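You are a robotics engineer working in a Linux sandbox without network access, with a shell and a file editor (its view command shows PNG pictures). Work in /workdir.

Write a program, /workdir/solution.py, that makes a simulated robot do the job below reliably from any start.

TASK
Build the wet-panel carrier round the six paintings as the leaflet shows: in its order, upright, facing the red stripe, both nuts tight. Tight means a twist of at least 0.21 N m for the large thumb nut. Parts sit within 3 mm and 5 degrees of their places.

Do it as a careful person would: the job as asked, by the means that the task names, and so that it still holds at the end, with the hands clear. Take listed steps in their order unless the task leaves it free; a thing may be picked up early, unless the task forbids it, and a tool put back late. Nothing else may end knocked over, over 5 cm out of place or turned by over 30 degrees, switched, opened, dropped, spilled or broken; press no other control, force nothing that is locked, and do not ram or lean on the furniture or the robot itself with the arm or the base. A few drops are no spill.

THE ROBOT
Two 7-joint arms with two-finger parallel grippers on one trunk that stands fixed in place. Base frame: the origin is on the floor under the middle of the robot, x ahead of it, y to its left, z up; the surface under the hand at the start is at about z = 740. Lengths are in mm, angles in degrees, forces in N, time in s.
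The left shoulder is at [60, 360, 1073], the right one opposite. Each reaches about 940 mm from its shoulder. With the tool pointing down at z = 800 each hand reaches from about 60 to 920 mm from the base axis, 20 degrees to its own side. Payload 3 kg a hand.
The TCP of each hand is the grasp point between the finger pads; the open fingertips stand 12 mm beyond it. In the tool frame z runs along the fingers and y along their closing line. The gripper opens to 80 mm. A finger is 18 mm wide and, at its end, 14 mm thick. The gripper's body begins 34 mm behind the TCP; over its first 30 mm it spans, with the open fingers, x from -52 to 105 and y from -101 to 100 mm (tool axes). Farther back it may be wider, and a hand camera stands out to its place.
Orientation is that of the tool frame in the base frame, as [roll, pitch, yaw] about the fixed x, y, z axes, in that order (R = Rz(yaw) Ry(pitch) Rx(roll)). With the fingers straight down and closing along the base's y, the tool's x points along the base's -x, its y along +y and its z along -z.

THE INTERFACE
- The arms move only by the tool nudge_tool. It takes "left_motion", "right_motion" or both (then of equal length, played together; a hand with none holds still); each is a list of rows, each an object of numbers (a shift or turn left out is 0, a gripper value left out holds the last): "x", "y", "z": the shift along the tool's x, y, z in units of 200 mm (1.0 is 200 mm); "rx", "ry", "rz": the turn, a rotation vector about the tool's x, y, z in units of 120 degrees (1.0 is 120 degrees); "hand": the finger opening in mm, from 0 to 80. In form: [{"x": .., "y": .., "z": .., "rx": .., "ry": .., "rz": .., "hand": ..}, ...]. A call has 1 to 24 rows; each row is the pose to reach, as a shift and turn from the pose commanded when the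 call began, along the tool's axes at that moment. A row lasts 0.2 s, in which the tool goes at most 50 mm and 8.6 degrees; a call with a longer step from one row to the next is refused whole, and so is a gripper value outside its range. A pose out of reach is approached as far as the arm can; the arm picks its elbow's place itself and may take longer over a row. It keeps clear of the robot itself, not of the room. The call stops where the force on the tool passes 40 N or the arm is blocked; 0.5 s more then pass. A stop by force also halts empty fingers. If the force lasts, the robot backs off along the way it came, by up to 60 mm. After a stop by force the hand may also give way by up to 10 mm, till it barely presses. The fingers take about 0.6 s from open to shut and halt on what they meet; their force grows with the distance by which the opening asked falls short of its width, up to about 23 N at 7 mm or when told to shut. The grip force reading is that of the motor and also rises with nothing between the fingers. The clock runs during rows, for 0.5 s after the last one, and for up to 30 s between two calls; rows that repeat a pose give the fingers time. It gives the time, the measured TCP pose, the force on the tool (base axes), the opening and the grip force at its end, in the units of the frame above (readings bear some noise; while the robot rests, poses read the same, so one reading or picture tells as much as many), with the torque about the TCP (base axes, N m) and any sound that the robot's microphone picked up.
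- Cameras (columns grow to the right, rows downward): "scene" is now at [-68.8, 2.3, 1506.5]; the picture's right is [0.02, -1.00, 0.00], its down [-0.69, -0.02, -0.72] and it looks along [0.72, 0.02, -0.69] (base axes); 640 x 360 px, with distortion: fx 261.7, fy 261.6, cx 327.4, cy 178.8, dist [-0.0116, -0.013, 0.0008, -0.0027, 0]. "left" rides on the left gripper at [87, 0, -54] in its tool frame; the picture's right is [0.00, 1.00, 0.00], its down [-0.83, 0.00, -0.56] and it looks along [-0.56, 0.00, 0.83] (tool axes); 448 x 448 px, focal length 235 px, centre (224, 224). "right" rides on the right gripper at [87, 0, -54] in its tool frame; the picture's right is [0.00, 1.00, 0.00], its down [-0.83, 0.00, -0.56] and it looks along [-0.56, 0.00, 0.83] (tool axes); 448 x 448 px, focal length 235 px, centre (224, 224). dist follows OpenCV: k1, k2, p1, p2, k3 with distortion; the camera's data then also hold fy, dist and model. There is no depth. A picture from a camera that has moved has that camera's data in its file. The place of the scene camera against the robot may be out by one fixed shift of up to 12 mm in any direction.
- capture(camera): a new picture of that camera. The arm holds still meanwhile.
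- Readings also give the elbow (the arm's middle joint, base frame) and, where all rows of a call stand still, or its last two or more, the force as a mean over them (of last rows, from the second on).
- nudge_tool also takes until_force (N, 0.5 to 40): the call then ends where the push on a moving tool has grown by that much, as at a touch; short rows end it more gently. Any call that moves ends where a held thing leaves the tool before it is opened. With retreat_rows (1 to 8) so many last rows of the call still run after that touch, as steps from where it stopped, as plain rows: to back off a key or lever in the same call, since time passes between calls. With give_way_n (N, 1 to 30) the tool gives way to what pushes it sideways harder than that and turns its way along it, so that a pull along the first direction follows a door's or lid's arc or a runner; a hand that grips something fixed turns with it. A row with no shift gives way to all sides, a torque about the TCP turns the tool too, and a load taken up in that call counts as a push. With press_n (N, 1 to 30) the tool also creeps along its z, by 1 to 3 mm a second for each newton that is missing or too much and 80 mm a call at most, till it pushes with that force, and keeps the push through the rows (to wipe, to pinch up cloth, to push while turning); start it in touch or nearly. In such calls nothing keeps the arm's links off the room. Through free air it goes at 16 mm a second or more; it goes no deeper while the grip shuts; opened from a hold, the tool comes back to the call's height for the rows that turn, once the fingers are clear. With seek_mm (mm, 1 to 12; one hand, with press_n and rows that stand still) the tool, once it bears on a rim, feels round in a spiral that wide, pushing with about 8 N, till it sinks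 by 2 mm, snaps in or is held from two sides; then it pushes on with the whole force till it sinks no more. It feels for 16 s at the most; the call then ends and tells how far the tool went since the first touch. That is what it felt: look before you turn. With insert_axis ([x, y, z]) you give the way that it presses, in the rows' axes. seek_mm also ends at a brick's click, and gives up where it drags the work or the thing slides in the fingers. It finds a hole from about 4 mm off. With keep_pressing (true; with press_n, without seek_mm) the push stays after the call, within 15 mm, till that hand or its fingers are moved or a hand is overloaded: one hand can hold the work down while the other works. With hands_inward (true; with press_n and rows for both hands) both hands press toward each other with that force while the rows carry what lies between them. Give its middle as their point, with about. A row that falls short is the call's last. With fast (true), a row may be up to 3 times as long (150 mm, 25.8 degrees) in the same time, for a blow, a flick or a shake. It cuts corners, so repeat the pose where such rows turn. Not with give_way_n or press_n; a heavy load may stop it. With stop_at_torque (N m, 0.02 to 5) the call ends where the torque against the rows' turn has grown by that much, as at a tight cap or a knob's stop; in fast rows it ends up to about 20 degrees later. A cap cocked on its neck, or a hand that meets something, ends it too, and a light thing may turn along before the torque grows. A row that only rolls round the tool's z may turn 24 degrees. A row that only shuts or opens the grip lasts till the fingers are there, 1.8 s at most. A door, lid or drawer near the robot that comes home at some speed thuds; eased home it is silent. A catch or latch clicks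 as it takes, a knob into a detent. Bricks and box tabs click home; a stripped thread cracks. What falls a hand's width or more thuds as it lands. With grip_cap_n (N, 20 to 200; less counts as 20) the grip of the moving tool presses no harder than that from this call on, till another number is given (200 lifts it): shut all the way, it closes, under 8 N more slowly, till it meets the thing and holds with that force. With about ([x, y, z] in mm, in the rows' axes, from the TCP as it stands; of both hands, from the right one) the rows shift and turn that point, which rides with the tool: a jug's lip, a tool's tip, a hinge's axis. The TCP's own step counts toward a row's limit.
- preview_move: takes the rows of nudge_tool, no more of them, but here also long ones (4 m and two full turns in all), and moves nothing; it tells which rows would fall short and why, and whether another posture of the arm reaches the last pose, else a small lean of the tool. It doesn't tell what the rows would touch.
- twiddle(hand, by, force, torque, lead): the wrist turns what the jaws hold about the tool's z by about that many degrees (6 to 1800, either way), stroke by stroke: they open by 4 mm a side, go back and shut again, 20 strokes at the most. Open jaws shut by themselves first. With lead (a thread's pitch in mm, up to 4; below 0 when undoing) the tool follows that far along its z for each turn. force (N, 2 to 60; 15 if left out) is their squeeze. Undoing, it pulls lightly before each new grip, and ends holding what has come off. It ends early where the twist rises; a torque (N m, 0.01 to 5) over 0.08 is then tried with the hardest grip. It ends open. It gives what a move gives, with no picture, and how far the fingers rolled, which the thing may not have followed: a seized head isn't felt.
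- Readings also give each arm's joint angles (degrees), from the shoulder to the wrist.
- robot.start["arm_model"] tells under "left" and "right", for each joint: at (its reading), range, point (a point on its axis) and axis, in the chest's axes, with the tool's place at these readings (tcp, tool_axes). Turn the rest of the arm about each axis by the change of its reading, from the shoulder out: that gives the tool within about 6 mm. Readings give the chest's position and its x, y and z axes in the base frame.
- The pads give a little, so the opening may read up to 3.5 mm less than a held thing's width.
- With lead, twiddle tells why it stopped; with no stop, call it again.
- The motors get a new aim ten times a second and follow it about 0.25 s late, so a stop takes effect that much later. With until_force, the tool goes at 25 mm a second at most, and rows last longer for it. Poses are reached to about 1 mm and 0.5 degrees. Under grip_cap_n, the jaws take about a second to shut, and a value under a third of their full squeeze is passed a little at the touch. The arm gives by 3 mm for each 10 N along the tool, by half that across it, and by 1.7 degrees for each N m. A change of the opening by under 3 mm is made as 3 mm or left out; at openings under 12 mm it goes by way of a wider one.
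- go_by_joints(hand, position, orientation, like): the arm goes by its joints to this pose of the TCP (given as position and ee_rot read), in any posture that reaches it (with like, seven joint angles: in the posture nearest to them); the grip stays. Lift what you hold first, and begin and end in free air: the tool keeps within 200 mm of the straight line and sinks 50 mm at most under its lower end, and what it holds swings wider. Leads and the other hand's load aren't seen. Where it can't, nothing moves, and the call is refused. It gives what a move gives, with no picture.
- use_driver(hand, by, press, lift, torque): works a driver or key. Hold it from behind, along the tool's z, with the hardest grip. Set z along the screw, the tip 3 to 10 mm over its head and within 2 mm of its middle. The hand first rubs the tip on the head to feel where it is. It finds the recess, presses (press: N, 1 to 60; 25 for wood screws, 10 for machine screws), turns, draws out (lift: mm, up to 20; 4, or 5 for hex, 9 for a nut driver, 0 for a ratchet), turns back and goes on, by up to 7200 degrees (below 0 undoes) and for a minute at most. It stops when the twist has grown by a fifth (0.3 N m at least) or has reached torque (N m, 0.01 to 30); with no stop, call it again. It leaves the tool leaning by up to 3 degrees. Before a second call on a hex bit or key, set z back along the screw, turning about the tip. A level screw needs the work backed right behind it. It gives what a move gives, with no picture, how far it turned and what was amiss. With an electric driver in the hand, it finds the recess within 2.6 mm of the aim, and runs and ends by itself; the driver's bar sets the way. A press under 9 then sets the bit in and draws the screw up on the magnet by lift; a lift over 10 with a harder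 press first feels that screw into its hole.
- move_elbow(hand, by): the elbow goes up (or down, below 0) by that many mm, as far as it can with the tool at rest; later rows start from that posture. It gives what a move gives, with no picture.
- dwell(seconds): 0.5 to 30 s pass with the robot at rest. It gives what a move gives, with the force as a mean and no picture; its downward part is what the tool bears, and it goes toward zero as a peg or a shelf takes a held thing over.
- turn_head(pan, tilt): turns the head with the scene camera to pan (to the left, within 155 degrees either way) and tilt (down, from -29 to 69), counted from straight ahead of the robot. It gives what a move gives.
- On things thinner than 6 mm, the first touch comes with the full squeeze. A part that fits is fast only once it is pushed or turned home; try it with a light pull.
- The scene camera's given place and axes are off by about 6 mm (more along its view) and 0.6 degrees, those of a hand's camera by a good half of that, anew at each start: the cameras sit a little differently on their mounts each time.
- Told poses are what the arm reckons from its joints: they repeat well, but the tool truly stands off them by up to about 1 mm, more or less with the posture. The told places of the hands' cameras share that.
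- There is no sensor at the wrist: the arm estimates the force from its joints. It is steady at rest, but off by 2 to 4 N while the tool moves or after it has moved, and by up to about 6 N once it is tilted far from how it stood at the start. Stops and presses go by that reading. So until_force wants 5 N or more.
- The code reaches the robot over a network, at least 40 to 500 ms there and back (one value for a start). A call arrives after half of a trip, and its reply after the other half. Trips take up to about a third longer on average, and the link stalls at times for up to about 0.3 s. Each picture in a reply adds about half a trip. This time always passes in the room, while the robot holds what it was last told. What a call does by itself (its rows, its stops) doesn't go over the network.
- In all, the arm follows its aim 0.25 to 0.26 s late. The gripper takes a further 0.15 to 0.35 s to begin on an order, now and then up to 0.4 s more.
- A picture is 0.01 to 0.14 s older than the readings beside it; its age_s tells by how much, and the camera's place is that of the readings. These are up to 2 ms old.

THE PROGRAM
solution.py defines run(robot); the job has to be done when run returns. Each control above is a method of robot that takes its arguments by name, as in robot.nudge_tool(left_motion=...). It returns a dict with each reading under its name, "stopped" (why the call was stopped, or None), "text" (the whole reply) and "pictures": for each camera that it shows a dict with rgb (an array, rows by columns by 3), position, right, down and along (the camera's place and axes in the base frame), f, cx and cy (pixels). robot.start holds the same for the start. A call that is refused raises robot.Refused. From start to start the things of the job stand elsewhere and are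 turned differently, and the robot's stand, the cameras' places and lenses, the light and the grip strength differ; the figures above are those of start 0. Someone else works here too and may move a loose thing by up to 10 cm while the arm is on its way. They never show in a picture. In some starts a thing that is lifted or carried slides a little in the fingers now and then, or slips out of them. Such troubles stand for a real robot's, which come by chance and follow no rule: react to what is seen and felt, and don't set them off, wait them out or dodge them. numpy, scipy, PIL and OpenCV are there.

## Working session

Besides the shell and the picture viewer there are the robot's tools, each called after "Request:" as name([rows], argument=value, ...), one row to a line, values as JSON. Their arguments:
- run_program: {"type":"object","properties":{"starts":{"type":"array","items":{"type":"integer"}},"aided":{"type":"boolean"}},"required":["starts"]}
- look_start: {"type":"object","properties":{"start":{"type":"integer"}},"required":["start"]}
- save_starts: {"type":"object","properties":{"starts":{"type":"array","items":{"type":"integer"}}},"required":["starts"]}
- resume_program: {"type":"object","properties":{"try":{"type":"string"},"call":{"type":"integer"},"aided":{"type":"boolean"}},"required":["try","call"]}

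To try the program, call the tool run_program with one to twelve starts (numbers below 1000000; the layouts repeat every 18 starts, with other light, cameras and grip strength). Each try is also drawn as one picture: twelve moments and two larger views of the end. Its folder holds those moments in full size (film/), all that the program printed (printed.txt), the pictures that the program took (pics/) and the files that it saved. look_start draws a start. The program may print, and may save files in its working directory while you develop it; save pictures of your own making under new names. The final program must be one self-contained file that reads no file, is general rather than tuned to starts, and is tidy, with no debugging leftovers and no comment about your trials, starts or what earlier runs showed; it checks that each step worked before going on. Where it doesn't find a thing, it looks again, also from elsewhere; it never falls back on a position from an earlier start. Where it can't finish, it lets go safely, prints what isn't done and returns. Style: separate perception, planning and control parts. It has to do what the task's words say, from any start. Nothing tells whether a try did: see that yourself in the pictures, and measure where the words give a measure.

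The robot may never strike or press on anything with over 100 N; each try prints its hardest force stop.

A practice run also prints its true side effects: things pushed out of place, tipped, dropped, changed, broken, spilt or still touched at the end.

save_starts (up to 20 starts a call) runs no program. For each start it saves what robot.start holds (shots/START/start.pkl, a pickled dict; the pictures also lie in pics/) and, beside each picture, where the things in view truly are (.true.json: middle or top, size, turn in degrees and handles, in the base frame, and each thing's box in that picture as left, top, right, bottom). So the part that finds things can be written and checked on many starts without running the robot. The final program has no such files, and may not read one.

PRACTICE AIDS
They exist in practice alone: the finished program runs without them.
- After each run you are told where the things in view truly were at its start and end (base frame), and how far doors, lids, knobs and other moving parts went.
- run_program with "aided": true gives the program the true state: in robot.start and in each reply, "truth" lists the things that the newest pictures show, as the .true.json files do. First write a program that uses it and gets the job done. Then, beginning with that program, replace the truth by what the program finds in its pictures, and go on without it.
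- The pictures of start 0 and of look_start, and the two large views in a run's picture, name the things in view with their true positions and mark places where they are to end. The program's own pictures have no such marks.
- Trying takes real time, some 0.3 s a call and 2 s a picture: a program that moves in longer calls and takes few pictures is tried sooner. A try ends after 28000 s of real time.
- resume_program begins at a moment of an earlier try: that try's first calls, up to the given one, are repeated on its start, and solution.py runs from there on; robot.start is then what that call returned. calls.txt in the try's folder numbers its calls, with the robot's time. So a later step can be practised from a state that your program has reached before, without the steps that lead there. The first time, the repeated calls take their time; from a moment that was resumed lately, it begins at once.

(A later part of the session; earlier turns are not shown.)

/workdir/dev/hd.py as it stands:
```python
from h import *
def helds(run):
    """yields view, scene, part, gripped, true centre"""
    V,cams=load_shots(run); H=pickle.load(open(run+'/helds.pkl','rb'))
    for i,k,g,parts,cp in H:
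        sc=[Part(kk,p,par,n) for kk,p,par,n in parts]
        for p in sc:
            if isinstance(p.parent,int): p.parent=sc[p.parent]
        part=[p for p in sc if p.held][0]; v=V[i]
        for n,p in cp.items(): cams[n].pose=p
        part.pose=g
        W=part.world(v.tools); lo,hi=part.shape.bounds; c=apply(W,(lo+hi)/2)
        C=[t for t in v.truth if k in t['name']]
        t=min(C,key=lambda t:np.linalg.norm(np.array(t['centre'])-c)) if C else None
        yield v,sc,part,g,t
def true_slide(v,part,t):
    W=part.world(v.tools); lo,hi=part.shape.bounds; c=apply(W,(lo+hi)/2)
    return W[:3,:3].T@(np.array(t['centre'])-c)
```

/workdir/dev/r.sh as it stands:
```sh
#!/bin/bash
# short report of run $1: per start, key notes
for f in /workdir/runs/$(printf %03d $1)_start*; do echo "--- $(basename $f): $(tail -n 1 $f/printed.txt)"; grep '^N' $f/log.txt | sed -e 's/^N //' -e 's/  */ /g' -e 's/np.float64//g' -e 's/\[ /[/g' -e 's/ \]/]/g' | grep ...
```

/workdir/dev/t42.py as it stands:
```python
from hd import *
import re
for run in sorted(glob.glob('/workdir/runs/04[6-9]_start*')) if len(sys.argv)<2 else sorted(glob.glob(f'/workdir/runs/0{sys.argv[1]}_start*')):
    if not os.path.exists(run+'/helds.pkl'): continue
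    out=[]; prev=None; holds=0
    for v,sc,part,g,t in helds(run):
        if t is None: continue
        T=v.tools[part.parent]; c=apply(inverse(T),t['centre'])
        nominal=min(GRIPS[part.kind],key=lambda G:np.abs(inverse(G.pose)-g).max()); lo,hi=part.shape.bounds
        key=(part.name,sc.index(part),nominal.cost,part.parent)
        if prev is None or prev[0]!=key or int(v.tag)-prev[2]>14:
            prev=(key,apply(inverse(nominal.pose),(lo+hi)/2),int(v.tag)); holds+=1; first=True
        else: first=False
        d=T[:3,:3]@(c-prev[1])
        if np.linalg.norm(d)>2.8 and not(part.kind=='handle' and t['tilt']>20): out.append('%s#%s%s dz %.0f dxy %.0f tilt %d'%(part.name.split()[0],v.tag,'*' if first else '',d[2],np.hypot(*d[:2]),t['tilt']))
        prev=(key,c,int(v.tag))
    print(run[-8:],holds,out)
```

```bash
cd /workdir; cat src/g_bench.py; cat dev/x.py dev/y.py dev/nofasten.py
```

```text
# =====================================================================================
# Perception: keeping track while the hands work
# =====================================================================================

# A way in which a held part may have slid: how far down, how far round that to search, and how much better it has to
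# fit to be believed. A panel is seen edge-on, so that its slides are easily mistaken.
Slide = namedtuple("Slide", "sunk spans doubt", defaults=(0, (0,) * 6, 0.0))
STILL, SHIFTED, TURNING = Slide(), Slide(0, (12, 0, 0, 0, 0, 0), 0.03), (9, 0, 9, 0, 12, 0)
SLIDES = {None: [STILL, *(Slide(sunk, doubt=0.04) for sunk in range(3, 22, 3)), Slide(0, TURNING, 0.12), Slide(10, TURNING, 0.12)],
          "guard": [STILL, Slide(0, TURNING, 0.35)],
          "painting": [STILL, *(Slide(sunk, doubt=0.15) for sunk in range(4, 29, 3)), Slide(0, TURNING, 0.25), Slide(12, TURNING, 0.25)]}


class Bench:
    """What is known of the things on the table, and the looks that keep it true."""

    # Poses of the left hand to look over the table from: x, y, z, yaw and lean. The right hand's mirror them.
    TOURS = (((470, 480, 1080, 0, -15), (700, 540, 1080, -60, -15), (720, 270, 1080, -80, -15),
              (470, 140, 1080, -20, -15), (640, 140, 1080, 70, -15), (600, 230, 1110, -15, 15)),
             ((560, 600, 1060, -45, -10), (760, 420, 1060, -130, -15), (560, 300, 1060, 0, -25),
              (660, 150, 1060, -40, -12), (480, 200, 1060, -75, -15), (620, 330, 1060, 90, -15)))
    # How far the six values of a pose may be off: for a part in its holder, in the fingers, and on the floor.
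    PLAY = {"wall": (0.3, 0.5, 0, 0, 0, 0.3), "guard": (3, 0.4, 0, 1.5, 0, 0.4), "painting": (3, 0.4, 0, 1.5, 0, 0.4)}
    HELD = {"wall": (2, 0.4, 2, 0.7, 2, 0.6), "guard": (0.15, 0.3, 0.2, 0.5, 0.2, 0.5), "painting": (1.2, 0.2, 1, 0.5, 0.8, 0.5),
            "bar": (1, 0.3, 1, 0.5, 1, 0.3), "handle": (1, 0.3, 1, 0.5, 1, 0.3), "nut": (0.3, 0.1, 0.5, 0.1, 1, 0)}
    SEATED_WALL = (0.4, 0.3, 0.1, 0.1, 0.3, 0.1)

    def __init__(self, arms):
        self.arms, self.parts, self.area = arms, [], None

    @property
    def floor(self):
        return floor_of(self.parts)

    def room(self, hand, *without):
        return Room(hand, [part for part in self.parts if part not in without], self.arms.tools, self.arms.gaps)

    def park(self, hand):
        if np.abs(self.arms.tools[hand] - PARK[hand]).max() > 3:
            self.arms.travel(self.room(hand), PARK[hand])

    def tour(self, poses):
        views = []
        for hand in HANDS:
            self.park(other(hand))
            for x, y, z, yaw, lean in poses:
                self.arms.travel(self.room(hand), tool_pose(x, y * SIDE[hand], z, yaw * SIDE[hand], lean), 80)
                views.append(self.arms.picture(hand))
        return views

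    def survey(self):
        """Looks over the whole table, and once more from elsewhere if something isn't found."""
        views = []
        for poses in self.TOURS:
            views += self.tour(poses)
            if self.parts:
                missing = [part.name for part in follow_up(views, self.parts)]
            else:
                parts, missing = first_scene(views)
                if not missing:
                    self.parts, self.area = parts, table_area(views, parts)
            note("survey", missing, self)  #dbg
            if not missing:
                return
        raise Missing("can't make out the " + ", ".join(missing))

    def sight(self, hand, part, shift=6.0, turn=3.0):
        """Fits a part from just above it. Trouble if it isn't where it was."""
        views, base = [self.arms.picture(hand)], part.base
        before = base.pose, part.pose
        search(views, self.parts, base, sliding(base, shift, turn), (1, 1, 1, 1, 1, 0.6))
        freedoms = {base: sliding(base)}
        if part is not base:
            search(views, self.parts, part, np.multiply(self.PLAY[part.kind], (2, 0, 0, 2.7, 0, 0)), (0.7, 1, 1, 0.4, 1, 1))
            freedoms[part] = self.PLAY[part.kind]
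        refine(views, self.parts, freedoms)
        note("sight", part, before, views, self)  #dbg
        if support(views, self.parts, part)[0] < 0.35:
            base.pose, part.pose = before
            raise Missing(f"the {part.name} isn't where it was")
        return views

    def check_loose(self, views):
        """Trouble if a small part that the views should show well has gone."""
        for part in loose(self.parts):
            pose = part.pose
            if support(views, self.parts, part)[1] > 10:
                search(views, self.parts, part, sliding(part, 5, 2), (1, 1, 1, 1, 1, 1))
                share, part.pose = support(views, self.parts, part)[0], pose
                note("loose", part, share)  #dbg
                if share < 0.2:
                    raise Missing(f"the {part.name} has been moved")

    def fit_held(self, hand, part, gripped, slides=None):
        """Fits a part in the fingers, where it was gripped or has slid to since. Returns the views."""
        views, answers = [self.arms.picture(hand)], []
        down = -self.arms.tools[hand][2, :3]
        for sunk, spans, doubt in slides or SLIDES.get(part.kind, SLIDES[None]):
            part.pose = frame(*sunk * down) @ gripped
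            for _ in range(2 * any(spans)):
                search(views, self.parts, part, spans, (1.5 if spans[2] else 0.4, 1, 1.5, 1, 0.8, 1))
            start = part.pose
            refine(views, self.parts, {part: self.HELD[part.kind]}, tolerances=(2.5, 1.5, 1.0))
            answers.append((support(views, self.parts, part)[0] - doubt, start, part.pose))
        share, part.pose, _ = max(answers, key=lambda answer: answer[0])
        note("held", part, gripped, answers, self)  #dbg
        if share < 0.2:
            raise Trouble(f"the {part.name} doesn't show in the fingers")
        return views

    def fit_over(self, views, part, base):
        """Fits a held part together with the thing that it is to go on, so that the camera's errors cancel."""
        freedoms = {part: self.HELD[part.kind], base: sliding(base, 1.5, 0.7), views[0]: VIEW_SLACK}
        freedoms.update({wall: self.SEATED_WALL for wall in of_kind(self.parts, "wall") if wall.parent is base})
        before = part.pose, base.pose  #dbg
        refine(views, self.parts, freedoms, tolerances=(2.5, 1.5, 1.0, 0.7))
        note("over", part, base, before, views, self)  #dbg

    def check_floor(self, views, shift=5.0, turn=2.0):
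        """Finds the floor in a hand's views. Trouble if it isn't near where it was."""
        floor, pose = self.floor, self.floor.pose
        search(views, self.parts, floor, sliding(floor, shift, turn), (0.8, 0.8, 1, 1, 1, 0.4))
        refine(views, self.parts, {floor: sliding(floor, 2, 1)})
        share = joint_support(views, self.parts, moving_parts(self.parts, [floor]))
        note("floor", floor, pose, share)  #dbg
        if share < 0.35:
            floor.pose = pose
            raise Missing("the floor isn't where it was")

    def seat_miss(self, hand, part, seat):
        """How far above its seat a part stands that has been let go, in mm at its higher end; infinite if not there."""
        views = [self.arms.picture(hand)]
        self.check_floor(views, 2.5, 1.0)
        answers = []
        for height in (0, 10, 30):
            part.pose = raised(seat, height)
            if height:
                search(views, self.parts, part, (1.2, 0, 10, 0, 4, 0), (0.6, 1, 1, 1, 1, 1))
            refine(views, self.parts, {part: (0.5, 0.4, 1.5, 0.3, 0.8, 0.3 * (part.kind != "nut"))}, tolerances=(1.5, 1.0))
            answers.append((support(views, self.parts, part)[0] - 0.1 * (height > 0), part.pose))
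        share, pose = max(answers, key=lambda answer: answer[0])
        note("seat", part, seat, answers)  #dbg
        part.pose = seat
        ends = apply(pose, box_corners(np.array(part.shape.bounds) * [1, 1, 0]))
        return ends[:, 2].max() - seat[2, 3] if share > 0.3 else np.inf

    def fit_nut(self, hand, nut):
        """Finds the floor again, which turning drags a little, and how high a nut stands on its rod."""
        views = [self.arms.picture(hand)]
        self.check_floor(views)
        search(views, self.parts, nut, (0, 0, 4, 0, 0, 0), (1, 1, 0.4, 1, 1, 1))
        refine(views, self.parts, {nut: (0, 0, 2, 0, 0, 0), self.floor: sliding(self.floor, 1, 0.5)})
        note("nutfit", nut, views, self)  #dbg
        if support(views, self.parts, nut)[0] < 0.3:
            raise Trouble("a nut isn't on its rod")

    def mouth(self, seat):
        """A panel's pose with its lower edge in the mouths of its grooves, as the two walls really stand."""
        walls = [wall for wall in of_kind(self.parts, "wall") if wall.parent is self.floor]
        ends = [apply(wall.pose, (8 - GROOVE_DEPTH, seat[1, 3] * np.sign(wall.pose[0, 0]), WALL_HEIGHT)) for wall in walls]
        line = (ends[1] - ends[0]) * np.sign((ends[1] - ends[0])[0] * seat[0, 0])
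        return self.floor.pose @ frame(*np.mean(ends, 0), np.degrees(np.arctan2(line[1], line[0])))
# ---- development harness (never part of the final file)
import pickle, time
np.set_printoptions(precision=2, suppress=True, linewidth=200)
SHOTS = []
def log(*a):
    open('log.txt', 'a').write(' '.join(map(str, a)) + '\n')
def desc(T):
    e = Rotation.from_matrix(T[:3, :3]).as_euler('xyz', degrees=True)
    return '(%.2f %.2f %.2f | yaw %.2f p %.2f r %.2f)' % (*T[:3, 3], e[2], e[1], e[0])
class Spy:
    def __init__(s, robot): s.r = robot; s.start = robot.start; s.start.setdefault('arm_model', pickle.load(open('/workdir/shots/3/start.pkl', 'rb'))['arm_model']); s.Refused = robot.Refused; s.n = 0; s.last = robot.start
    def __getattr__(s, name):
        f = getattr(s.r, name)
        def call(**kw):
            s.n += 1
            try: rep = f(**kw)
            except s.Refused as e: log('  #%d REFUSED' % s.n, name, e); raise
            if name == 'capture':
                rep['readings'] = {k: v for k, v in s.last.items() if k not in ('pictures', 'truth', 'text', 'arm_model')}
                SHOTS.append((str(s.n), kw['camera'], rep)); log('  #%d capture %s shot %d' % (s.n, kw['camera'], len(SHOTS) - 1))
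            elif name != 'preview_move':
                s.last = rep
                if name != 'dwell':
                    h = kw.get('hand') or ('left' if 'left_motion' in kw else 'right')
                    log('  #%d %s %s' % (s.n, name[:5], h[0]), len(kw.get(h + '_motion', [])), {k: (np.round(v) if k == 'like' else v) for k, v in kw.items() if 'motion' not in k and k not in ('hand', 'position', 'orientation')} or '', rep[h + '_position'], rep[h + '_ee_rot'], 'F', rep[h + '_contact_force'], 'M', rep[h + '_moment'], 'gap', rep[h + '_finger_gap'], 'q', np.round(rep[h + '_joint angles']).astype(int), 't', rep['t'], rep['stopped'] or '')
                    extra = [l for l in rep['text'].split('\n') if not l.startswith(('t:', 'left_', 'right_', 'chest', 'head', 'left j', 'right j', 'truth', 'stops so far'))]
                    if extra: log('     ', ' | '.join(extra)[:500])
            return rep
        return call
def save_shots(): pickle.dump(SHOTS, open('shots.pkl', 'wb'))
def truth_scene(start):
    import sys; sys.path.insert(0, '/workdir/dev')
    from truth import things
    T = things(start % 18)
    kinds = {'carrier floor': 'floor', 'grooved end wall': 'wall', 'plywood guard': 'guard', 'landscape painting': 'painting', 'clamping bar': 'bar', 'carrying handle': 'handle', 'large thumb nut': 'nut'}
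    out = []
    for t in T:
        if t['name'] not in kinds: continue
        k = kinds[t['name']]
        z = t['foot_top_z'][0] + (TENON if k == 'wall' else 0)
        p = Part(k, frame(t['centre'][0], t['centre'][1], z, t['yaw'])); out.append(p)
        if k == 'wall': out.append(Part('stand', frame(t['centre'][0], t['centre'][1], TABLE, t['yaw'])))
        if k == 'guard': out.append(Part('rack', p.pose @ frame(0, -SLOT_Y[0], -SLOT_FLOOR)))
    return out
def survey(a, start):
    sc = truth_scene(start); V = []
    for h in HANDS: a.move(h, raised(a.tools[h], 1080 - a.tools[h][2, 3]), PARK[h])
    for h in HANDS:
        s = SIDE[h]
        for x, y, z, yaw, pitch in ((480, 520, 1100, -10, -10), (600, 330, 1080, -70, -10), (620, 130, 1100, -30, -20), (600, 130, 1080, 60, -10)):
            a.move(h, tool_pose(x, y * s + 50, z, yaw * s, pitch)); V.append(a.picture(h))
        a.move(h, PARK[h])
    fr = {p: (3, 3, 0, 0, 0, 2) for p in sc}; fr.update({a.cameras[h]: (3, 3, 3, .4, .4, .4) for h in HANDS})
    refine(V, sc, fr, tolerances=(4, 3, 2, 1))
    fr.update({v: VIEW_SLACK for v in V}); refine(V, sc, fr, tolerances=(1, .7))
    for h in HANDS: log(h, to_twist(a.cameras[h].pose))
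    return sc
def dump(a, sc, name):
    idx = {p: i for i, p in enumerate(sc)}
    pickle.dump(dict(parts=[(p.kind, p.pose, idx.get(p.parent, p.parent) if p.parent is not None else None, p.name) for p in sc], cams={k: c.pose for k, c in a.cameras.items()}), open(name + '.pkl', 'wb'))
    log('=== dump', name, 'at call', a.robot.n)
def load(a, path):
    d = pickle.load(open(path, 'rb')); sc = [Part(k, p, par, n) for k, p, par, n in d['parts']]
    for p in sc:
        if isinstance(p.parent, int): p.parent = sc[p.parent]
    for k, p in d['cams'].items(): a.cameras[k].pose = p
    return sc
def run_test(robot):
    try: test(Spy(robot))
    finally: save_shots()
def kind(sc, k, key=lambda p: -p.pose[1, 3]): return sorted([p for p in sc if p.kind == k], key=key)
# ---- notes for the whole job
job_run = run
HELDS = []
def true_of(part, tools=None):
    T = SHOTS[-1][2].get('truth') if SHOTS else None
    if not T: return ''
    W = part.world(tools); lo, hi = part.shape.bounds; c = apply(W, (lo + hi) / 2)
    word = {'nut': 'nut', 'rack': 'slotted', 'stand': 'mortised'}.get(part.kind, part.kind)
    C = [t for t in T if word in t['name']]
    if not C: return 'T none'
    t = min(C, key=lambda t: np.linalg.norm(np.array(t['centre']) - c))
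    return 'T d%s yaw %.1f tilt %s' % (np.round(np.array(t['centre']) - c, 1), wrap(t['yaw'] - yaw_of(W), 180), t['tilt'])
def note(tag, *a):
    r = lambda x, n=2: np.round(x, n)
    if tag == 'survey':
        log('N survey', a[0], ' '.join('%s %s' % (d[0], r(max([x[0] for x in d[1]], default=0))) if d[0] not in ('colours', 'details', 'follow', 'site') else str([r(x) if not isinstance(x, str) else x for x in d[1:]]) if d[0] in ('details', 'follow') else '' for d in DEBUG)); DEBUG.clear()
        log('N   ', [(p.name, *r([*p.pose[:2, 3], yaw_of(p.pose)], 0).astype(int).tolist()) for p in a[1].parts if p.parent is None], [to_twist(c.pose) for c in a[1].arms.cameras.values()])
    elif tag == 'sight':
        p, before, V, b = a; log('N sight', p.name, 'base', r(p.base.shift_since(before[0])[[0, 1, 5]], 1), 'own', r(p.shift_since(before[1]), 1) if p is not p.base else '', r(support(V, b.parts, p)), true_of(p))
    elif tag == 'loose':
        if a[1] < .45: log('N loose', a[0].name, r(a[1]))
    elif tag == 'held':
        p, g, ans, b = a; k = int(np.argmax([x[0] for x in ans])); keep = p.pose; p.pose = ans[k][2]
        HELDS.append((len(SHOTS) - 1, p.kind, g, [(q.kind, q.pose, b.parts.index(q.parent) if isinstance(q.parent, Part) else q.parent, q.name) for q in b.parts], {n: c.pose for n, c in b.arms.cameras.items()})); pickle.dump(HELDS, open('helds.pkl', 'wb'))
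        log('N held' if k or ans[0][0] < .5 else 'N hold', p.name, 'k', k, r([ans[0][0], ans[k][0]]), r(to_twist(p.pose @ inverse(g))[[0, 2, 4]], 1), true_of(p, b.arms.tools)); p.pose = keep
    elif tag == 'over':
        p, base, before, V, b = a; log('N over', p.name, r(p.shift_since(before[0]), 1), r(support(V, b.parts, p)[0]), 'base', r(base.shift_since(before[1])[[0, 1, 5]], 1), true_of(p, b.arms.tools))
    elif tag == 'floor':
        f, pose, sh = a; d = f.shift_since(pose)[[0, 1, 5]]
        if sh < .55 or np.abs(d).max() > 1.5: log('N floor', r(d, 1), r(sh), true_of(f))
    elif tag == 'seat':
        log('N seat', a[0].name, [(float(r(s)), r(to_twist(inverse(a[1]) @ P)[[2, 4]], 1).tolist()) for s, P in a[2]])
    elif tag == 'confirm':
        log('N confirm', a[0].name, r(a[1], 1), true_of(a[0]))
    elif tag == 'plan':
        log('N plan', None if a[0] is None else [(c.part.name, r([*(c.goal - c.part.pose)[:2, 3], wrap(yaw_of(c.goal) - yaw_of(c.part.pose))], 0).astype(int).tolist()) for c in a[0]]); DEBUG.clear()
    elif tag == 'choice':
        c, j = a; log('N == choice', c.part.name, c.hand, r(c.cost, 1), c.grip and (c.grip.end, c.grip.cost), 'call', j.arms.robot.n); dump(j.arms, j.parts, 'c%d' % j.arms.robot.n); pickle.dump(j.bench.area, open('area.pkl', 'wb'))
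    elif tag == 'level':
        log('N level', a[0].name, r(a[1], 1))
    elif tag == 'nutfit':
        n, V, b = a; log('N nutfit', r(n.pose[2, 3], 1), r(support(V, b.parts, n)), true_of(n))
    elif tag == 'stroke':
        log('N stroke', a[0], a[1][2])
    elif tag == 'trouble':
        import traceback; log('N !!!! trouble', a[0], [f.name for f in traceback.extract_tb(a[0].__traceback__)][1:])
    else: log('N', tag, *[x.name if isinstance(x, Part) else r(x, 1) if isinstance(x, (float, np.ndarray)) else x for x in a])
def run(robot):
    try: job_run(Spy(robot))
    finally: save_shots()
def _nf(self): self.tight = {1, 2}
Job.fasten = _nf
Job.ATTEMPTS = 12
```

```bash
cd /workdir; cat src/h_job.py
```

```text
# =====================================================================================
# The job
# =====================================================================================

class Job:
    """Works through the leaflet. After trouble it puts back what it holds and tries again, if need be after a new look round."""

    ATTEMPTS, TRIES_OF_A_STEP = 25, 6

    def __init__(self, robot):
        self.arms = Arms(robot)
        self.bench = Bench(self.arms)
        self.homes, self.tight, self.prepared = {}, set(), False
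        self.origin = self.gripped = None

    @property
    def parts(self):
        return self.bench.parts

    def run(self):
        for hand in HANDS:
            self.arms.move(hand, raised(self.arms.tools[hand], max(1080 - self.arms.tools[hand][2, 3], 0)), PARK[hand])
        failures, failed_looks, unsure = Counter(), 0, True
        for _ in range(self.ATTEMPTS):
            try:
                if unsure:
                    failed_looks += 1
                    self.bench.survey()
                    failed_looks = 0
                self.prepare()
                self.assemble()
                self.fasten()
                break
            except (Trouble, self.arms.robot.Refused) as trouble:
                print("Trouble:", trouble)
                note("trouble", trouble)  #dbg
                self.withdraw()
                step = sum(part.base.kind == "floor" for part in self.parts)
                failures[step] += 1
                unsure = isinstance(trouble, Missing) or failed_looks > 0 or failures[step] % 2 == 0
                if failed_looks > 1 or failures[step] == self.TRIES_OF_A_STEP:
                    break
        for hand in HANDS:
            self.bench.park(hand)

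    def undone(self):
        if not self.parts:
            return ["all steps"]
        return [left[0].name for left, _ in open_steps(self.parts)] + ["tightening the nuts"] * (len(self.tight) < 2)

    # ---- taking and letting go

    def reach(self, hand, pose, gap=None):
        self.bench.park(other(hand))
        self.arms.travel(self.bench.room(hand), pose, gap)

    def close_on(self, hand, part, grip, kind):
        """Comes over a part, looks, and shuts the fingers on it. grip is the tool's pose in the part's frame."""
        arms, handling = self.arms, HANDLING[kind]
        self.reach(hand, backed(part.world() @ grip), handling.opening)
        self.bench.check_loose(self.bench.sight(hand, part))
        goal = upright(part.world()) @ grip
        if self.bench.room(hand, part).spare(goal, handling.opening) < 0:
            raise Trouble(f"there is no room to take the {part.name}")
        arms.move(hand, goal @ frame(z=-25), step=20.0)
        if arms.feel(hand, goal, 9.0) and np.linalg.norm(arms.tools[hand][:3, 3] - goal[:3, 3]) > 2:
            raise Missing(f"the fingers met something at the {part.name}")
        arms.grip(hand, 0)
        if not self.holds(hand, kind):
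            raise Missing(f"the fingers missed the {part.name}")
        part.pose = upright(part.pose)

    def holds(self, hand, kind):
        width = HANDLING[kind].width
        return max(width - 4, 1.2) < self.arms.gaps[hand] < width + 3

    def take(self, choice):
        hand, part, arms = choice.hand, choice.part, self.arms
        self.close_on(hand, part, choice.grip.pose, part.kind)
        self.origin = (part.parent, part.pose)
        self.hold(hand, part, choice.grip.pose)
        stuck = arms.feel(hand, raised(arms.aims[hand], HANDLING[part.kind].lift), 14.0)
        self.refit(hand, part)
        if stuck:
            raise Trouble(f"the {part.name} doesn't come free")
        slide = to_twist(part.pose @ choice.grip.pose)
        if part.kind in SMALL and (slide[2] > 4 or abs(slide[4]) > 7):
            raise Trouble(f"the {part.name} has slid toward the fingertips")

    def hold(self, hand, part, grip):
        part.parent, part.pose = hand, inverse(grip)
        self.gripped = part.pose

    def refit(self, hand, part, base=None, slides=None):
        """Looks at the held part and, if given, at what lies under it. Returns the views."""
        if not self.holds(hand, part.kind):
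            raise Trouble(f"the {part.name} has slipped out")
        views = self.bench.fit_held(hand, part, self.gripped, slides)
        self.gripped = part.pose
        if base is self.bench.floor:
            self.bench.check_floor(views)
        if base is not None:
            self.bench.fit_over(views, part, base)
        return views

    def let_go(self, hand, part, parent, pose):
        """Opens the fingers on a part that now belongs at a pose on its parent, and draws the hand out."""
        arms = self.arms
        arms.grip(hand, HANDLING[part.kind].release)
        part.parent, part.pose = parent, pose
        if parent is self.bench.floor:
            arms.move(hand, raised(arms.aims[hand], max(TABLE + 175 - arms.aims[hand][2, 3], 40)), step=15.0)
        else:
            self.back_off(hand)

    def back_off(self, hand):
        start = self.arms.aims[hand]
        self.arms.move(hand, start @ frame(z=-25), backed(start), step=15.0)

    def over(self, part, base, pose, height, aside=(0, 0)):
        """The tool's pose that holds a part at a height over a pose on a base, or on the table if the base is None."""
        return (base.world() if base else np.eye(4)) @ frame(*aside, height) @ pose @ inverse(part.pose)

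    def height_over(self, part, base, pose):
        return (self.arms.tools[part.parent] - self.over(part, base, pose, 0))[2, 3]

    def lower_onto(self, hand, part, base, pose, height, tolerance):
        """Lowers a part from a height to a pose on a base, with a fresh look and a slightly different aim at each try."""
        arms, foot = self.arms, (0, 0, part.shape.bounds[0][2])
        for aside in ((0, 0), (0, 0), (0.7, 0.7), (-0.7, -0.7), (0.7, -0.7), (-0.7, 0.7)):
            arms.move(hand, self.over(part, base, pose, height + 3), step=10.0)
            self.refit(hand, part, base)
            if base is self.bench.floor and self.bench.room(hand, part).spare(self.over(part, base, pose, 0)) < 0:
                raise Trouble(f"the {part.name} has turned too far in the fingers")
            arms.settle(hand, self.over(part, base, pose, height, aside), apply(part.pose, foot), tolerance, 5)
            arms.press_down(hand, self.height_over(part, base, pose) + 0.5, 7.0, 2.0)
            self.refit(hand, part, base)
            left = part.world(arms.tools)[2, 3] - (base.world() @ pose if base else pose)[2, 3]
            note("lowered", part, left, tilt_of(part.world(arms.tools)))  #dbg
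            if left < 2.5 and tilt_of(part.world(arms.tools)) < 2.5:
                return
            arms.move(hand, raised(arms.aims[hand], height + 6 - left), step=5.0)
        raise Trouble(f"the {part.name} doesn't go in")

    def set_down(self, hand, part, base, pose):
        """Puts the held part on the table, or back in its holder."""
        height = HANDLING[part.kind].lift - 3
        self.reach(hand, self.over(part, base, pose, height + 15))
        self.refit(hand, part, base)
        self.lower_onto(hand, part, base, pose, height, 0.4 if base else 2.0)
        self.let_go(hand, part, base, pose)

    def withdraw(self):
        """After trouble: frees the hands, puts back what they hold and lifts them clear."""
        arms = self.arms
        for hand in HANDS:
            for part in [part for part in self.parts if part.parent == hand]:
                if self.holds(hand, part.kind):
                    try:
                        self.lift_clear(hand)
                        self.set_down(hand, part, *self.origin)
                    except (Trouble, arms.robot.Refused) as trouble:
                        print("Trouble:", trouble)
                        if part.held and self.holds(hand, part.kind):
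                            arms.feel(hand, raised(arms.aims[hand], TABLE - arms.aims[hand][2, 3]), 8.0)
                part.parent, part.pose = self.origin
            arms.grip(hand, min(arms.gaps[hand] + 10, 80))
            self.lift_clear(hand)

    def lift_clear(self, hand):
        """Raises a hand straight up till it and its load are clear of everything."""
        room, start = self.bench.room(hand), self.arms.aims[hand]
        height = next((height for height in range(0, 200, 10) if room.spare(raised(start, height)) > 15), 200)
        if height:
            self.arms.feel(hand, raised(start, height), 20.0, 8.0)

    # ---- bringing things within reach

    def prepare(self):
        for rack in of_kind(self.parts, "rack"):
            self.homes.setdefault(rack, rack.pose)
        for _ in range(4):
            if self.prepared and feasible(self.parts) or next(open_steps(self.parts), None) is None:
                return
            chores = preparation(self.parts, self.bench.area)
            note("plan", chores)  #dbg
            if chores is None:
                raise Trouble("no way is found to bring all parts within reach")
            for part, goal in chores:
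                {"floor": self.drag_floor, "rack": self.drag_rack}.get(part.kind, self.put_aside)(part, goal)
            self.prepared = True

    def put_aside(self, part, spot):
        choice = choose(self.parts, part, [spot, spot @ frame(yaw=180)])
        if choice.hand is None:
            raise Trouble(f"the {part.name} can't be put aside")
        self.take(choice)
        self.set_down(choice.hand, part, None, choice.seat)
        self.bench.sight(choice.hand, part)

    def drag_floor(self, floor, site):
        """Draws the floor to its site by its rods, stroke by stroke."""
        arms = self.arms
        for _ in range(12):
            stroke = next_stroke(self.parts, floor.pose, site)
            if stroke is None or site_miss(floor.pose, site).max() < 7:
                return
            hand = stroke.hand
            self.close_on(hand, floor, stroke.grip, "floor")
            start = arms.aims[hand]
            arms.follow(hand, [raised(start, 1.5), frame(*stroke.shift) @ raised(start, 1.5)], step=5.0, until_force=20.0)
            moved = (arms.tools[hand][:3, 3] - start[:3, 3]) * [1, 1, 0]
            floor.pose = drawn(floor.pose, stroke.side, moved)[-1]
            arms.move(hand, frame(*moved) @ start)
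            arms.grip(hand, HANDLING["floor"].release)
            self.back_off(hand)
            self.bench.sight(hand, floor, 10.0, 5.0)

    def drag_rack(self, rack, goal):
        """Draws a rack along its length by one of its paintings."""
        arms = self.arms
        shift = rack.pose[:3, 1] * ((goal[:3, 3] - rack.pose[:3, 3]) @ rack.pose[:3, 1])
        choice = min((choose(self.parts, part, [frame(*shift) @ part.world()], moved=rack)
                      for part in of_kind(self.parts, "painting") if part.parent is rack), key=lambda choice: choice.cost)
        if choice.hand is None:
            raise Trouble("a rack can't be drawn nearer")
        hand = choice.hand
        self.close_on(hand, choice.part, choice.grip.pose, "painting")
        start = arms.aims[hand]
        arms.follow(hand, [frame(*shift) @ start], step=4.0, until_force=20.0)
        rack.pose = frame(*(arms.tools[hand][:3, 3] - start[:3, 3]) * [1, 1, 0]) @ rack.pose
        arms.grip(hand, HANDLING["painting"].opening)
        self.back_off(hand)
        self.bench.sight(hand, choice.part, 9.0, 5.0)

    def return_rack(self, rack):
        """Pushes a rack back to where it stood, by its last painting."""
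        home, left = self.homes[rack], [part for part in self.parts if part.parent is rack]
        if len(left) == 1 and abs((home[:3, 3] - rack.pose[:3, 3]) @ rack.pose[:3, 1]) > 15:
            way_back = Solids(footprints(self.parts, rack, [home]))
            if way_back.gap_to(Solids.of_parts([part for part in self.parts if not part.rides_on(rack)])) > 5:
                self.drag_rack(rack, home)

    # ---- the leaflet's steps

    def assemble(self):
        seating = {"wall": self.seat_wall, "guard": self.seat_panel, "painting": self.seat_panel,
                   "bar": self.seat_on_rods, "handle": self.seat_on_rods, "nut": self.start_nut}
        while True:
            left, places = next(open_steps(self.parts), ([], []))
            if not left:
                return
            if left[0].kind == "painting":
                self.return_rack(left[0].parent)
            choice = next_choice(self.parts, left, places)
            note("choice", choice, self)  #dbg
            if choice.hand is None:
                raise Trouble(f"the {choice.part.name} is out of reach")
            (self.take_guard if choice.part.kind == "guard" else self.take)(choice)
            seating[choice.part.kind](choice.hand, choice.part, choice.seat)

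    def confirm(self, hand, part, seat):
        """Checks that a part that was let go sits on its seat. If that doesn't show, it is pressed home and felt."""
        arms, floor = self.arms, self.bench.floor
        miss = self.bench.seat_miss(hand, part, seat)
        note("confirm", part, miss, self)  #dbg
        if miss < 2.2:
            return
        top = HANDLE_HEIGHT - 2 if part.kind == "handle" else part.shape.bounds[1][2]
        aside = 30 * np.sign(apply(inverse(floor.pose @ seat), arms.tools[hand][:3, 3])[1]) * (part.kind == "wall")
        goal = tool_pose(*apply(floor.pose @ seat, (0, aside, top + 12)), yaw_of(arms.tools[hand] @ DOWN))
        above = raised(goal, max(arms.aims[hand][2, 3] - goal[2, 3], 45))
        arms.move(hand, above, gap=0)
        arms.press_down(hand, above[2, 3] - goal[2, 3] + 1, 9.0, 3.0)
        proud = arms.tools[hand][2, 3] - goal[2, 3]
        note("pressed", part, proud)  #dbg
        arms.move(hand, above, step=15.0)
        if proud > 2.5:
            raise Trouble(f"the {part.name} isn't down on its seat")

    def seat_wall(self, hand, wall, seat):
        floor = self.bench.floor
        self.reach(hand, self.over(wall, floor, seat, 40))
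        self.refit(hand, wall, floor)
        self.lower_onto(hand, wall, floor, seat, TENON + 2, 0.5)
        self.let_go(hand, wall, floor, seat)
        self.confirm(hand, wall, seat)

    def take_guard(self, choice):
        """In its rack a guard can be had only by a corner. It is stood on the table and taken again by its middle."""
        arms, hand, guard, middle = self.arms, choice.hand, choice.part, middle_grip(choice.grip)
        if choice.grip is middle:
            return self.take(choice)
        spot = perch(self.parts, self.bench.area, choice)
        note("perch", spot[:2, 3], yaw_of(spot))  #dbg
        if spot is None:
            raise Trouble("there is no room to stand the guard")
        self.take(choice)
        self.reach(hand, raised(spot, 25) @ choice.grip.pose)
        self.bench.check_loose(self.refit(hand, guard))
        arms.press_down(hand, 26, 6.0, 2.0)
        arms.grip(hand, 13)
        guard.parent, guard.pose = self.origin = None, spot
        arms.move(hand, spot @ middle.pose, step=12.0, turn=4.0)
        arms.grip(hand, 0)
        self.hold(hand, guard, middle.pose)
        arms.move(hand, raised(arms.aims[hand], 15), step=10.0)
        self.refit(hand, guard, slides=[STILL, SHIFTED])

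    def seat_panel(self, hand, panel, seat):
        floor = self.bench.floor
        self.reach(hand, self.over(panel, floor, seat, WALL_HEIGHT + 35, (0, -9 * np.sign(seat[1, 3]))))
        for _ in range(5):
            self.refit(hand, panel, floor)
            self.level(hand, panel, seat)
            if self.dip(hand, panel, seat):
                self.slide_down(hand, panel, seat)
                self.let_go(hand, panel, floor, seat)
                return self.confirm(hand, panel, seat)
            self.arms.move(hand, raised(self.arms.aims[hand], 45), step=6.0)
        raise Trouble(f"the {panel.name} doesn't enter its grooves")

    def level(self, hand, panel, seat):
        """Rests a panel on the walls' tops beside its grooves. That sets it level and tells how low it hangs in the fingers."""
        arms = self.arms
        rest = self.bench.mouth(seat) @ frame(y=-9 * np.sign(seat[1, 3] * seat[0, 0]))
        arms.move(hand, raised(rest, 30) @ inverse(panel.pose), step=10.0)
        arms.press_down(hand, 42, 6.0, 2.0)
        pose = panel.world(arms.tools)
        note("level", panel, pose[2, 3] - rest[2, 3], self)  #dbg
        self.gripped = panel.pose = inverse(arms.tools[hand]) @ raised(pose, rest[2, 3] - pose[2, 3])
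        arms.move(hand, raised(arms.aims[hand], 7), step=7.0)

    def dip(self, hand, panel, seat):
        """Dips a panel into its grooves, the corner under the camera first. True if it went in."""
        arms, bench = self.arms, self.bench
        near = np.sign(apply(inverse(panel.pose), CAMERA_MOUNT[:3, 3])[0])

        def goal(height, shift=0.0, tilt=0.0):
            corner = frame(near * (75 + shift), 0, height, pitch=near * tilt)
            return bench.mouth(seat) @ corner @ frame(-near * 75) @ inverse(panel.pose)

        arms.move(hand, goal(6, -2.3, 3.5), step=12.0)
        self.refit(hand, panel, bench.floor, [STILL])
        corner = apply(panel.pose, (near * 75, 0, 0))
        arms.settle(hand, goal(2.5, -2.3, 3.5), corner, 0.35, 5)
        depth = 20 if panel.kind == "guard" else 9
        free = not arms.feel(hand, raised(arms.aims[hand], -8), 7.0, 1.5)
        free = free and arms.follow(hand, [goal(-5.5, 1.2, 3.5), goal(-5.5, 1.2), goal(-depth)], step=1.5, turn=0.7, until_force=7.0)
        self.refit(hand, panel, bench.floor)
        pushed = apply(panel.pose, (near * 75, 0, 0)) - corner
        note("dipped", panel, free, pushed)  #dbg
        return free and abs(pushed[0]) < 1.4 and abs(pushed[2]) < 3.5

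    def slide_down(self, hand, panel, seat):
        """Lowers a panel in its grooves as far as the fingers fit."""
        arms, room = self.arms, self.bench.room(hand, panel)
        top = self.bench.mouth(seat) @ inverse(panel.pose)
        depth = next((depth for depth in range(int(WALL_HEIGHT), 50, -1)
                      if room.spare(raised(top, -depth), HANDLING[panel.kind].release) > 2.5), 50)
        for _ in range(3):
            if not arms.feel(hand, raised(top, -depth), 8.0):
                break
        note("slid", panel, depth, self.height_over(panel, self.bench.floor, seat))  #dbg
        if arms.tools[hand][2, 3] > top[2, 3] - depth + 5:
            raise Trouble(f"the {panel.name} sticks in its grooves")

    def seat_on_rods(self, hand, part, seat):
        floor, above = self.bench.floor, ROD_TOP - seat[2, 3]
        beside = [self.over(part, floor, seat, above + 20, (0, aside)) for aside in (45, -45)]
        self.reach(hand, max(beside, key=lambda pose: reach_left(hand, pose)))
        self.refit(hand, part, floor)
        self.lower_onto(hand, part, floor, seat, above + (2.5 if part.kind == "handle" else 1.0), 0.4)
        self.let_go(hand, part, floor, seat)
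        self.confirm(hand, part, seat)

    def start_nut(self, hand, nut, seat):
        """Sets a nut on its rod, down to where the thread takes it."""
        arms, floor = self.arms, self.bench.floor
        start = raised(seat, THREAD_START - NUT_SEAT)
        above = ROD_TOP - THREAD_START
        self.reach(hand, self.over(nut, floor, start, above + 25))
        for _ in range(3):
            arms.move(hand, self.over(nut, floor, start, above + 14), step=10.0)
            self.refit(hand, nut, floor)
            arms.settle(hand, self.over(nut, floor, start, above + 2.5), apply(nut.pose, (0, 0, 0)), 0.35, 5)
            arms.press_down(hand, self.height_over(nut, floor, start) + 0.5, 6.0, 1.5)
            if self.height_over(nut, floor, start) > 3:
                arms.seek(hand)
            note("nut", self.height_over(nut, floor, start))  #dbg
            if self.height_over(nut, floor, start) < 3:
                return self.let_go(hand, nut, floor, start)
            arms.move(hand, raised(arms.aims[hand], 8), step=5.0)
        raise Trouble("a nut doesn't go on its rod")

    def fasten(self):
        """Runs both nuts down before either is tightened, so that the bar comes down level."""
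        nuts = of_kind(self.parts, "nut")
        for nut in nuts + nuts[:1]:
            self.run_down(nut, NUT_SEAT + (2.2 if nut is nuts[0] and nut.pose[2, 3] > NUT_SEAT + 4 else 1.2))
        for nut in nuts + nuts[:1]:
            self.tighten(nut)

    def come_to(self, nut, height):
        """Brings the open hand round a nut, with its TCP at a height over the nut's foot.

        Returns the hand, and its pose as a function of a turn about the rod.
        """
        arms, bench = self.arms, self.bench
        side = np.sign(nut.pose[0, 3])
        _, hand, yaw = turning_choice(self.parts, side)
        if np.linalg.norm((arms.tools[hand] - nut.world())[:2, 3]) > 10:
            self.reach(hand, bench.floor.pose @ tool_pose(side * ROD_X, 0, NUT_SEAT + 60, yaw), 40)
        arms.move(hand, bench.floor.pose @ tool_pose(side * ROD_X, 0, NUT_SEAT + 45, yaw), step=15.0, gap=40)
        bench.fit_nut(hand, nut)

        def pose(turn):
            return bench.floor.pose @ tool_pose(side * ROD_X, 0, nut.pose[2, 3] + height, yaw + turn)

        arms.move(hand, pose(0), step=10.0)
        return hand, pose

    def run_down(self, nut, height):
        for _ in range(6):
            before = nut.pose[2, 3]
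            if before < height + 0.3:
                return
            hand, _ = self.come_to(nut, 20)
            stopped = self.arms.twiddle(hand, float(np.clip((nut.pose[2, 3] - height) * 360, 90, 900)))
            self.arms.move(hand, raised(self.arms.aims[hand], 22), step=15.0)
            self.bench.fit_nut(hand, nut)
            if nut.pose[2, 3] < NUT_SEAT + 2.5 and (stopped or before - nut.pose[2, 3] < 0.3):
                return
        raise Trouble("a nut doesn't run down")

    def tighten(self, nut):
        """Turns a nut with the hardest grip till the pads have slid over its knurls in several strokes."""
        arms, slips = self.arms, 0
        hand, pose = self.come_to(nut, 15)
        for stroke in range(16):
            if stroke % 4 == 3:
                hand, pose = self.come_to(nut, 15)
            arms.move(hand, pose(SWING), turn=8.0)
            gaps = [arms.grip(hand, 0)]
            for turn in (20, 3, -11, -30, -SWING):
                arms.follow(hand, [pose(turn)], turn=4.0)
                gaps.append(arms.gaps[hand])
            note("stroke", gaps, arms.reply[hand + "_moment"], nut, self)  #dbg
            arms.grip(hand, 38)
            slips += np.ptp(gaps) > 0.55
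            if slips >= (2 if nut in self.tight else 3):
                arms.move(hand, pose(0), raised(pose(0), 45), turn=8.0)
                self.tight.add(nut)
                return
        raise Trouble("a nut doesn't get tight")


def run(robot):
    job = Job(robot)
    try:
        job.run()
    except (Trouble, robot.Refused) as trouble:
        print("Trouble:", trouble)
    undone = job.undone()
    print("Not done: " + ", ".join(undone) if undone else "The carrier is built and both nuts are tight.")
```

```bash
cd /workdir; dev/r.sh 48 "trouble" 170; cd dev; python t42.py 48 2>&1 | tail -40
```

```text
--- 048_start110: Not done: handle, nut, tightening the nuts
!!!! trouble the bar has been moved ['prepare', 'drag_floor', 'close_on', 'check_loose']
!!!! trouble the right hand was stopped on its way ['assemble', 'seat_panel', 'reach', 'travel', 'move']
!!!! trouble the handle has turned too far in the fingers ['assemble', 'seat_on_rods', 'lower_onto']
!!!! trouble the handle isn't where it was ['assemble', 'take', 'close_on', 'sight']
!!!! trouble can't make out the handle ['survey']
!!!! trouble the fingers missed the handle ['assemble', 'take', 'close_on']
!!!! trouble the fingers missed the handle ['assemble', 'take', 'close_on']
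!!!! trouble can't make out the handle ['survey']
--- 048_start111: The carrier is built and both nuts are tight.
!!!! trouble the handle has slid toward the fingertips ['prepare', 'put_aside', 'take']
!!!! trouble the left hand was stopped on its way ['prepare', 'put_aside', 'set_down', 'reach', 'travel', 'move']
!!!! trouble the right hand was stopped on its way ['assemble', 'seat_on_rods', 'reach', 'travel', 'move']
!!!! trouble the bar isn't where it was ['assemble', 'take', 'close_on', 'sight']
!!!! trouble the handle has slid toward the fingertips ['assemble', 'take']
!!!! trouble the right hand was stopped on its way ['assemble', 'start_nut', 'reach', 'travel', 'swing']
!!!! trouble the nut isn't where it was ['assemble', 'take', 'close_on', 'sight']
--- 048_start113: The carrier is built and both nuts are tight.
--- 048_start114: The carrier is built and both nuts are tight.
!!!! trouble the left hand was stopped on its way ['assemble', 'seat_on_rods', 'reach', 'travel', 'move']
!!!! trouble the bar isn't where it was ['assemble', 'take', 'close_on', 'sight']
!!!! trouble the left hand was stopped on its way ['assemble', 'seat_on_rods', 'reach', 'travel', 'move']
!!!! trouble the handle doesn't go in ['assemble', 'seat_on_rods', 'lower_onto']
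--- 048_start115: The carrier is built and both nuts are tight.
!!!! trouble the nut isn't where it was ['assemble', 'take', 'close_on', 'sight']
--- 048_start116: The carrier is built and both nuts are tight.
!!!! trouble the right hand was stopped on its way ['assemble', 'seat_panel', 'reach', 'travel', 'move']
!!!! trouble the right hand was stopped on its way ['assemble', 'seat_panel', 'reach', 'travel', 'move']
--- 048_start117: Not done: nut, tightening the nuts
!!!! trouble the bar isn't down on its seat ['assemble', 'seat_on_rods', 'confirm']
!!!! trouble the right hand fell short ['assemble', 'start_nut', 'settle', 'move']
!!!! trouble the nut isn't where it was ['assemble', 'take', 'close_on', 'sight']
!!!! trouble the nut isn't where it was ['assemble', 'take', 'close_on', 'sight']
!!!! trouble the fingers missed the nut ['assemble', 'take', 'close_on']
!!!! trouble the fingers missed the nut ['assemble', 'take', 'close_on']
!!!! trouble can't make out the nut ['survey']
--- 048_start121: Not done: green painting, yellow painting, orange painting, red painting, bar, handle, nut, tightening the nuts
!!!! trouble the right hand was stopped on its way ['assemble', 'seat_panel', 'reach', 'travel', 'move']
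!!!! trouble the fingers missed the green painting ['assemble', 'take', 'close_on']
!!!! trouble the fingers missed the green painting ['assemble', 'take', 'close_on']
!!!! trouble the fingers missed the green painting ['assemble', 'take', 'close_on']
!!!! trouble the fingers missed the green painting ['assemble', 'take', 'close_on']
!!!! trouble the fingers missed the green painting ['assemble', 'take', 'close_on']
--- 048_start122: The carrier is built and both nuts are tight.
!!!! trouble the fingers missed the nut ['assemble', 'take', 'close_on']
--- 048_start123: The carrier is built and both nuts are tight.
--- 048_start124: The carrier is built and both nuts are tight.
!!!! trouble the fingers missed the nut ['assemble', 'take', 'close_on']
--- 048_start125: The carrier is built and both nuts are tight.
!!!! trouble the nut isn't where it was ['assemble', 'take', 'close_on', 'sight']
start110 18 ['bar#64* dz -1 dxy 88 tilt 0', 'wall#178* dz -17 dxy 2 tilt 0', 'wall#183* dz 2 dxy 7 tilt 0', 'handle#623 dz 1 dxy 3 tilt 18']
start111 26 ['handle#64* dz -12 dxy 2 tilt 0', 'handle#68* dz -7 dxy 3 tilt 0', 'handle#155* dz 1 dxy 14 tilt 0', 'handle#160* dz -0 dxy 6 tilt 2', 'handle#663* dz -12 dxy 3 tilt 0', 'handle#667* dz -6 dxy 4 tilt 1']
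start113 16 ['yellow#359* dz -10 dxy 1 tilt 0']
start114 20 ['guard#224 dz -5 dxy 1 tilt 4', 'bar#574 dz -2 dxy 2 tilt 2', 'handle#608 dz -1 dxy 19 tilt 0', 'handle#622 dz 0 dxy 3 tilt 7', 'handle#626* dz 3 dxy 24 tilt 0', 'handle#674* dz -0 dxy 8 tilt 2', 'handle#694 dz -14 dxy 1 tilt 0']
start115 19 ['bar#565 dz -9 dxy 2 tilt 8']
start116 18 ['guard#253* dz -16 dxy 1 tilt 0', 'orange#462 dz 1 dxy 15 tilt 0', 'orange#467* dz 0 dxy 4 tilt 3']
start117 18 ['guard#195 dz 0 dxy 3 tilt 0', 'bar#450* dz -1 dxy 50 tilt 0', 'bar#463 dz 19 dxy 3 tilt 13', 'handle#522* dz 7 dxy 1 tilt 5']
start121 10 []
start122 16 ['purple#230* dz -14 dxy 0 tilt 0']
start123 16 ['bar#485 dz -3 dxy 1 tilt 3']
start124 17 ['handle#475* dz 1 dxy 3 tilt 1']
start125 16 []
```

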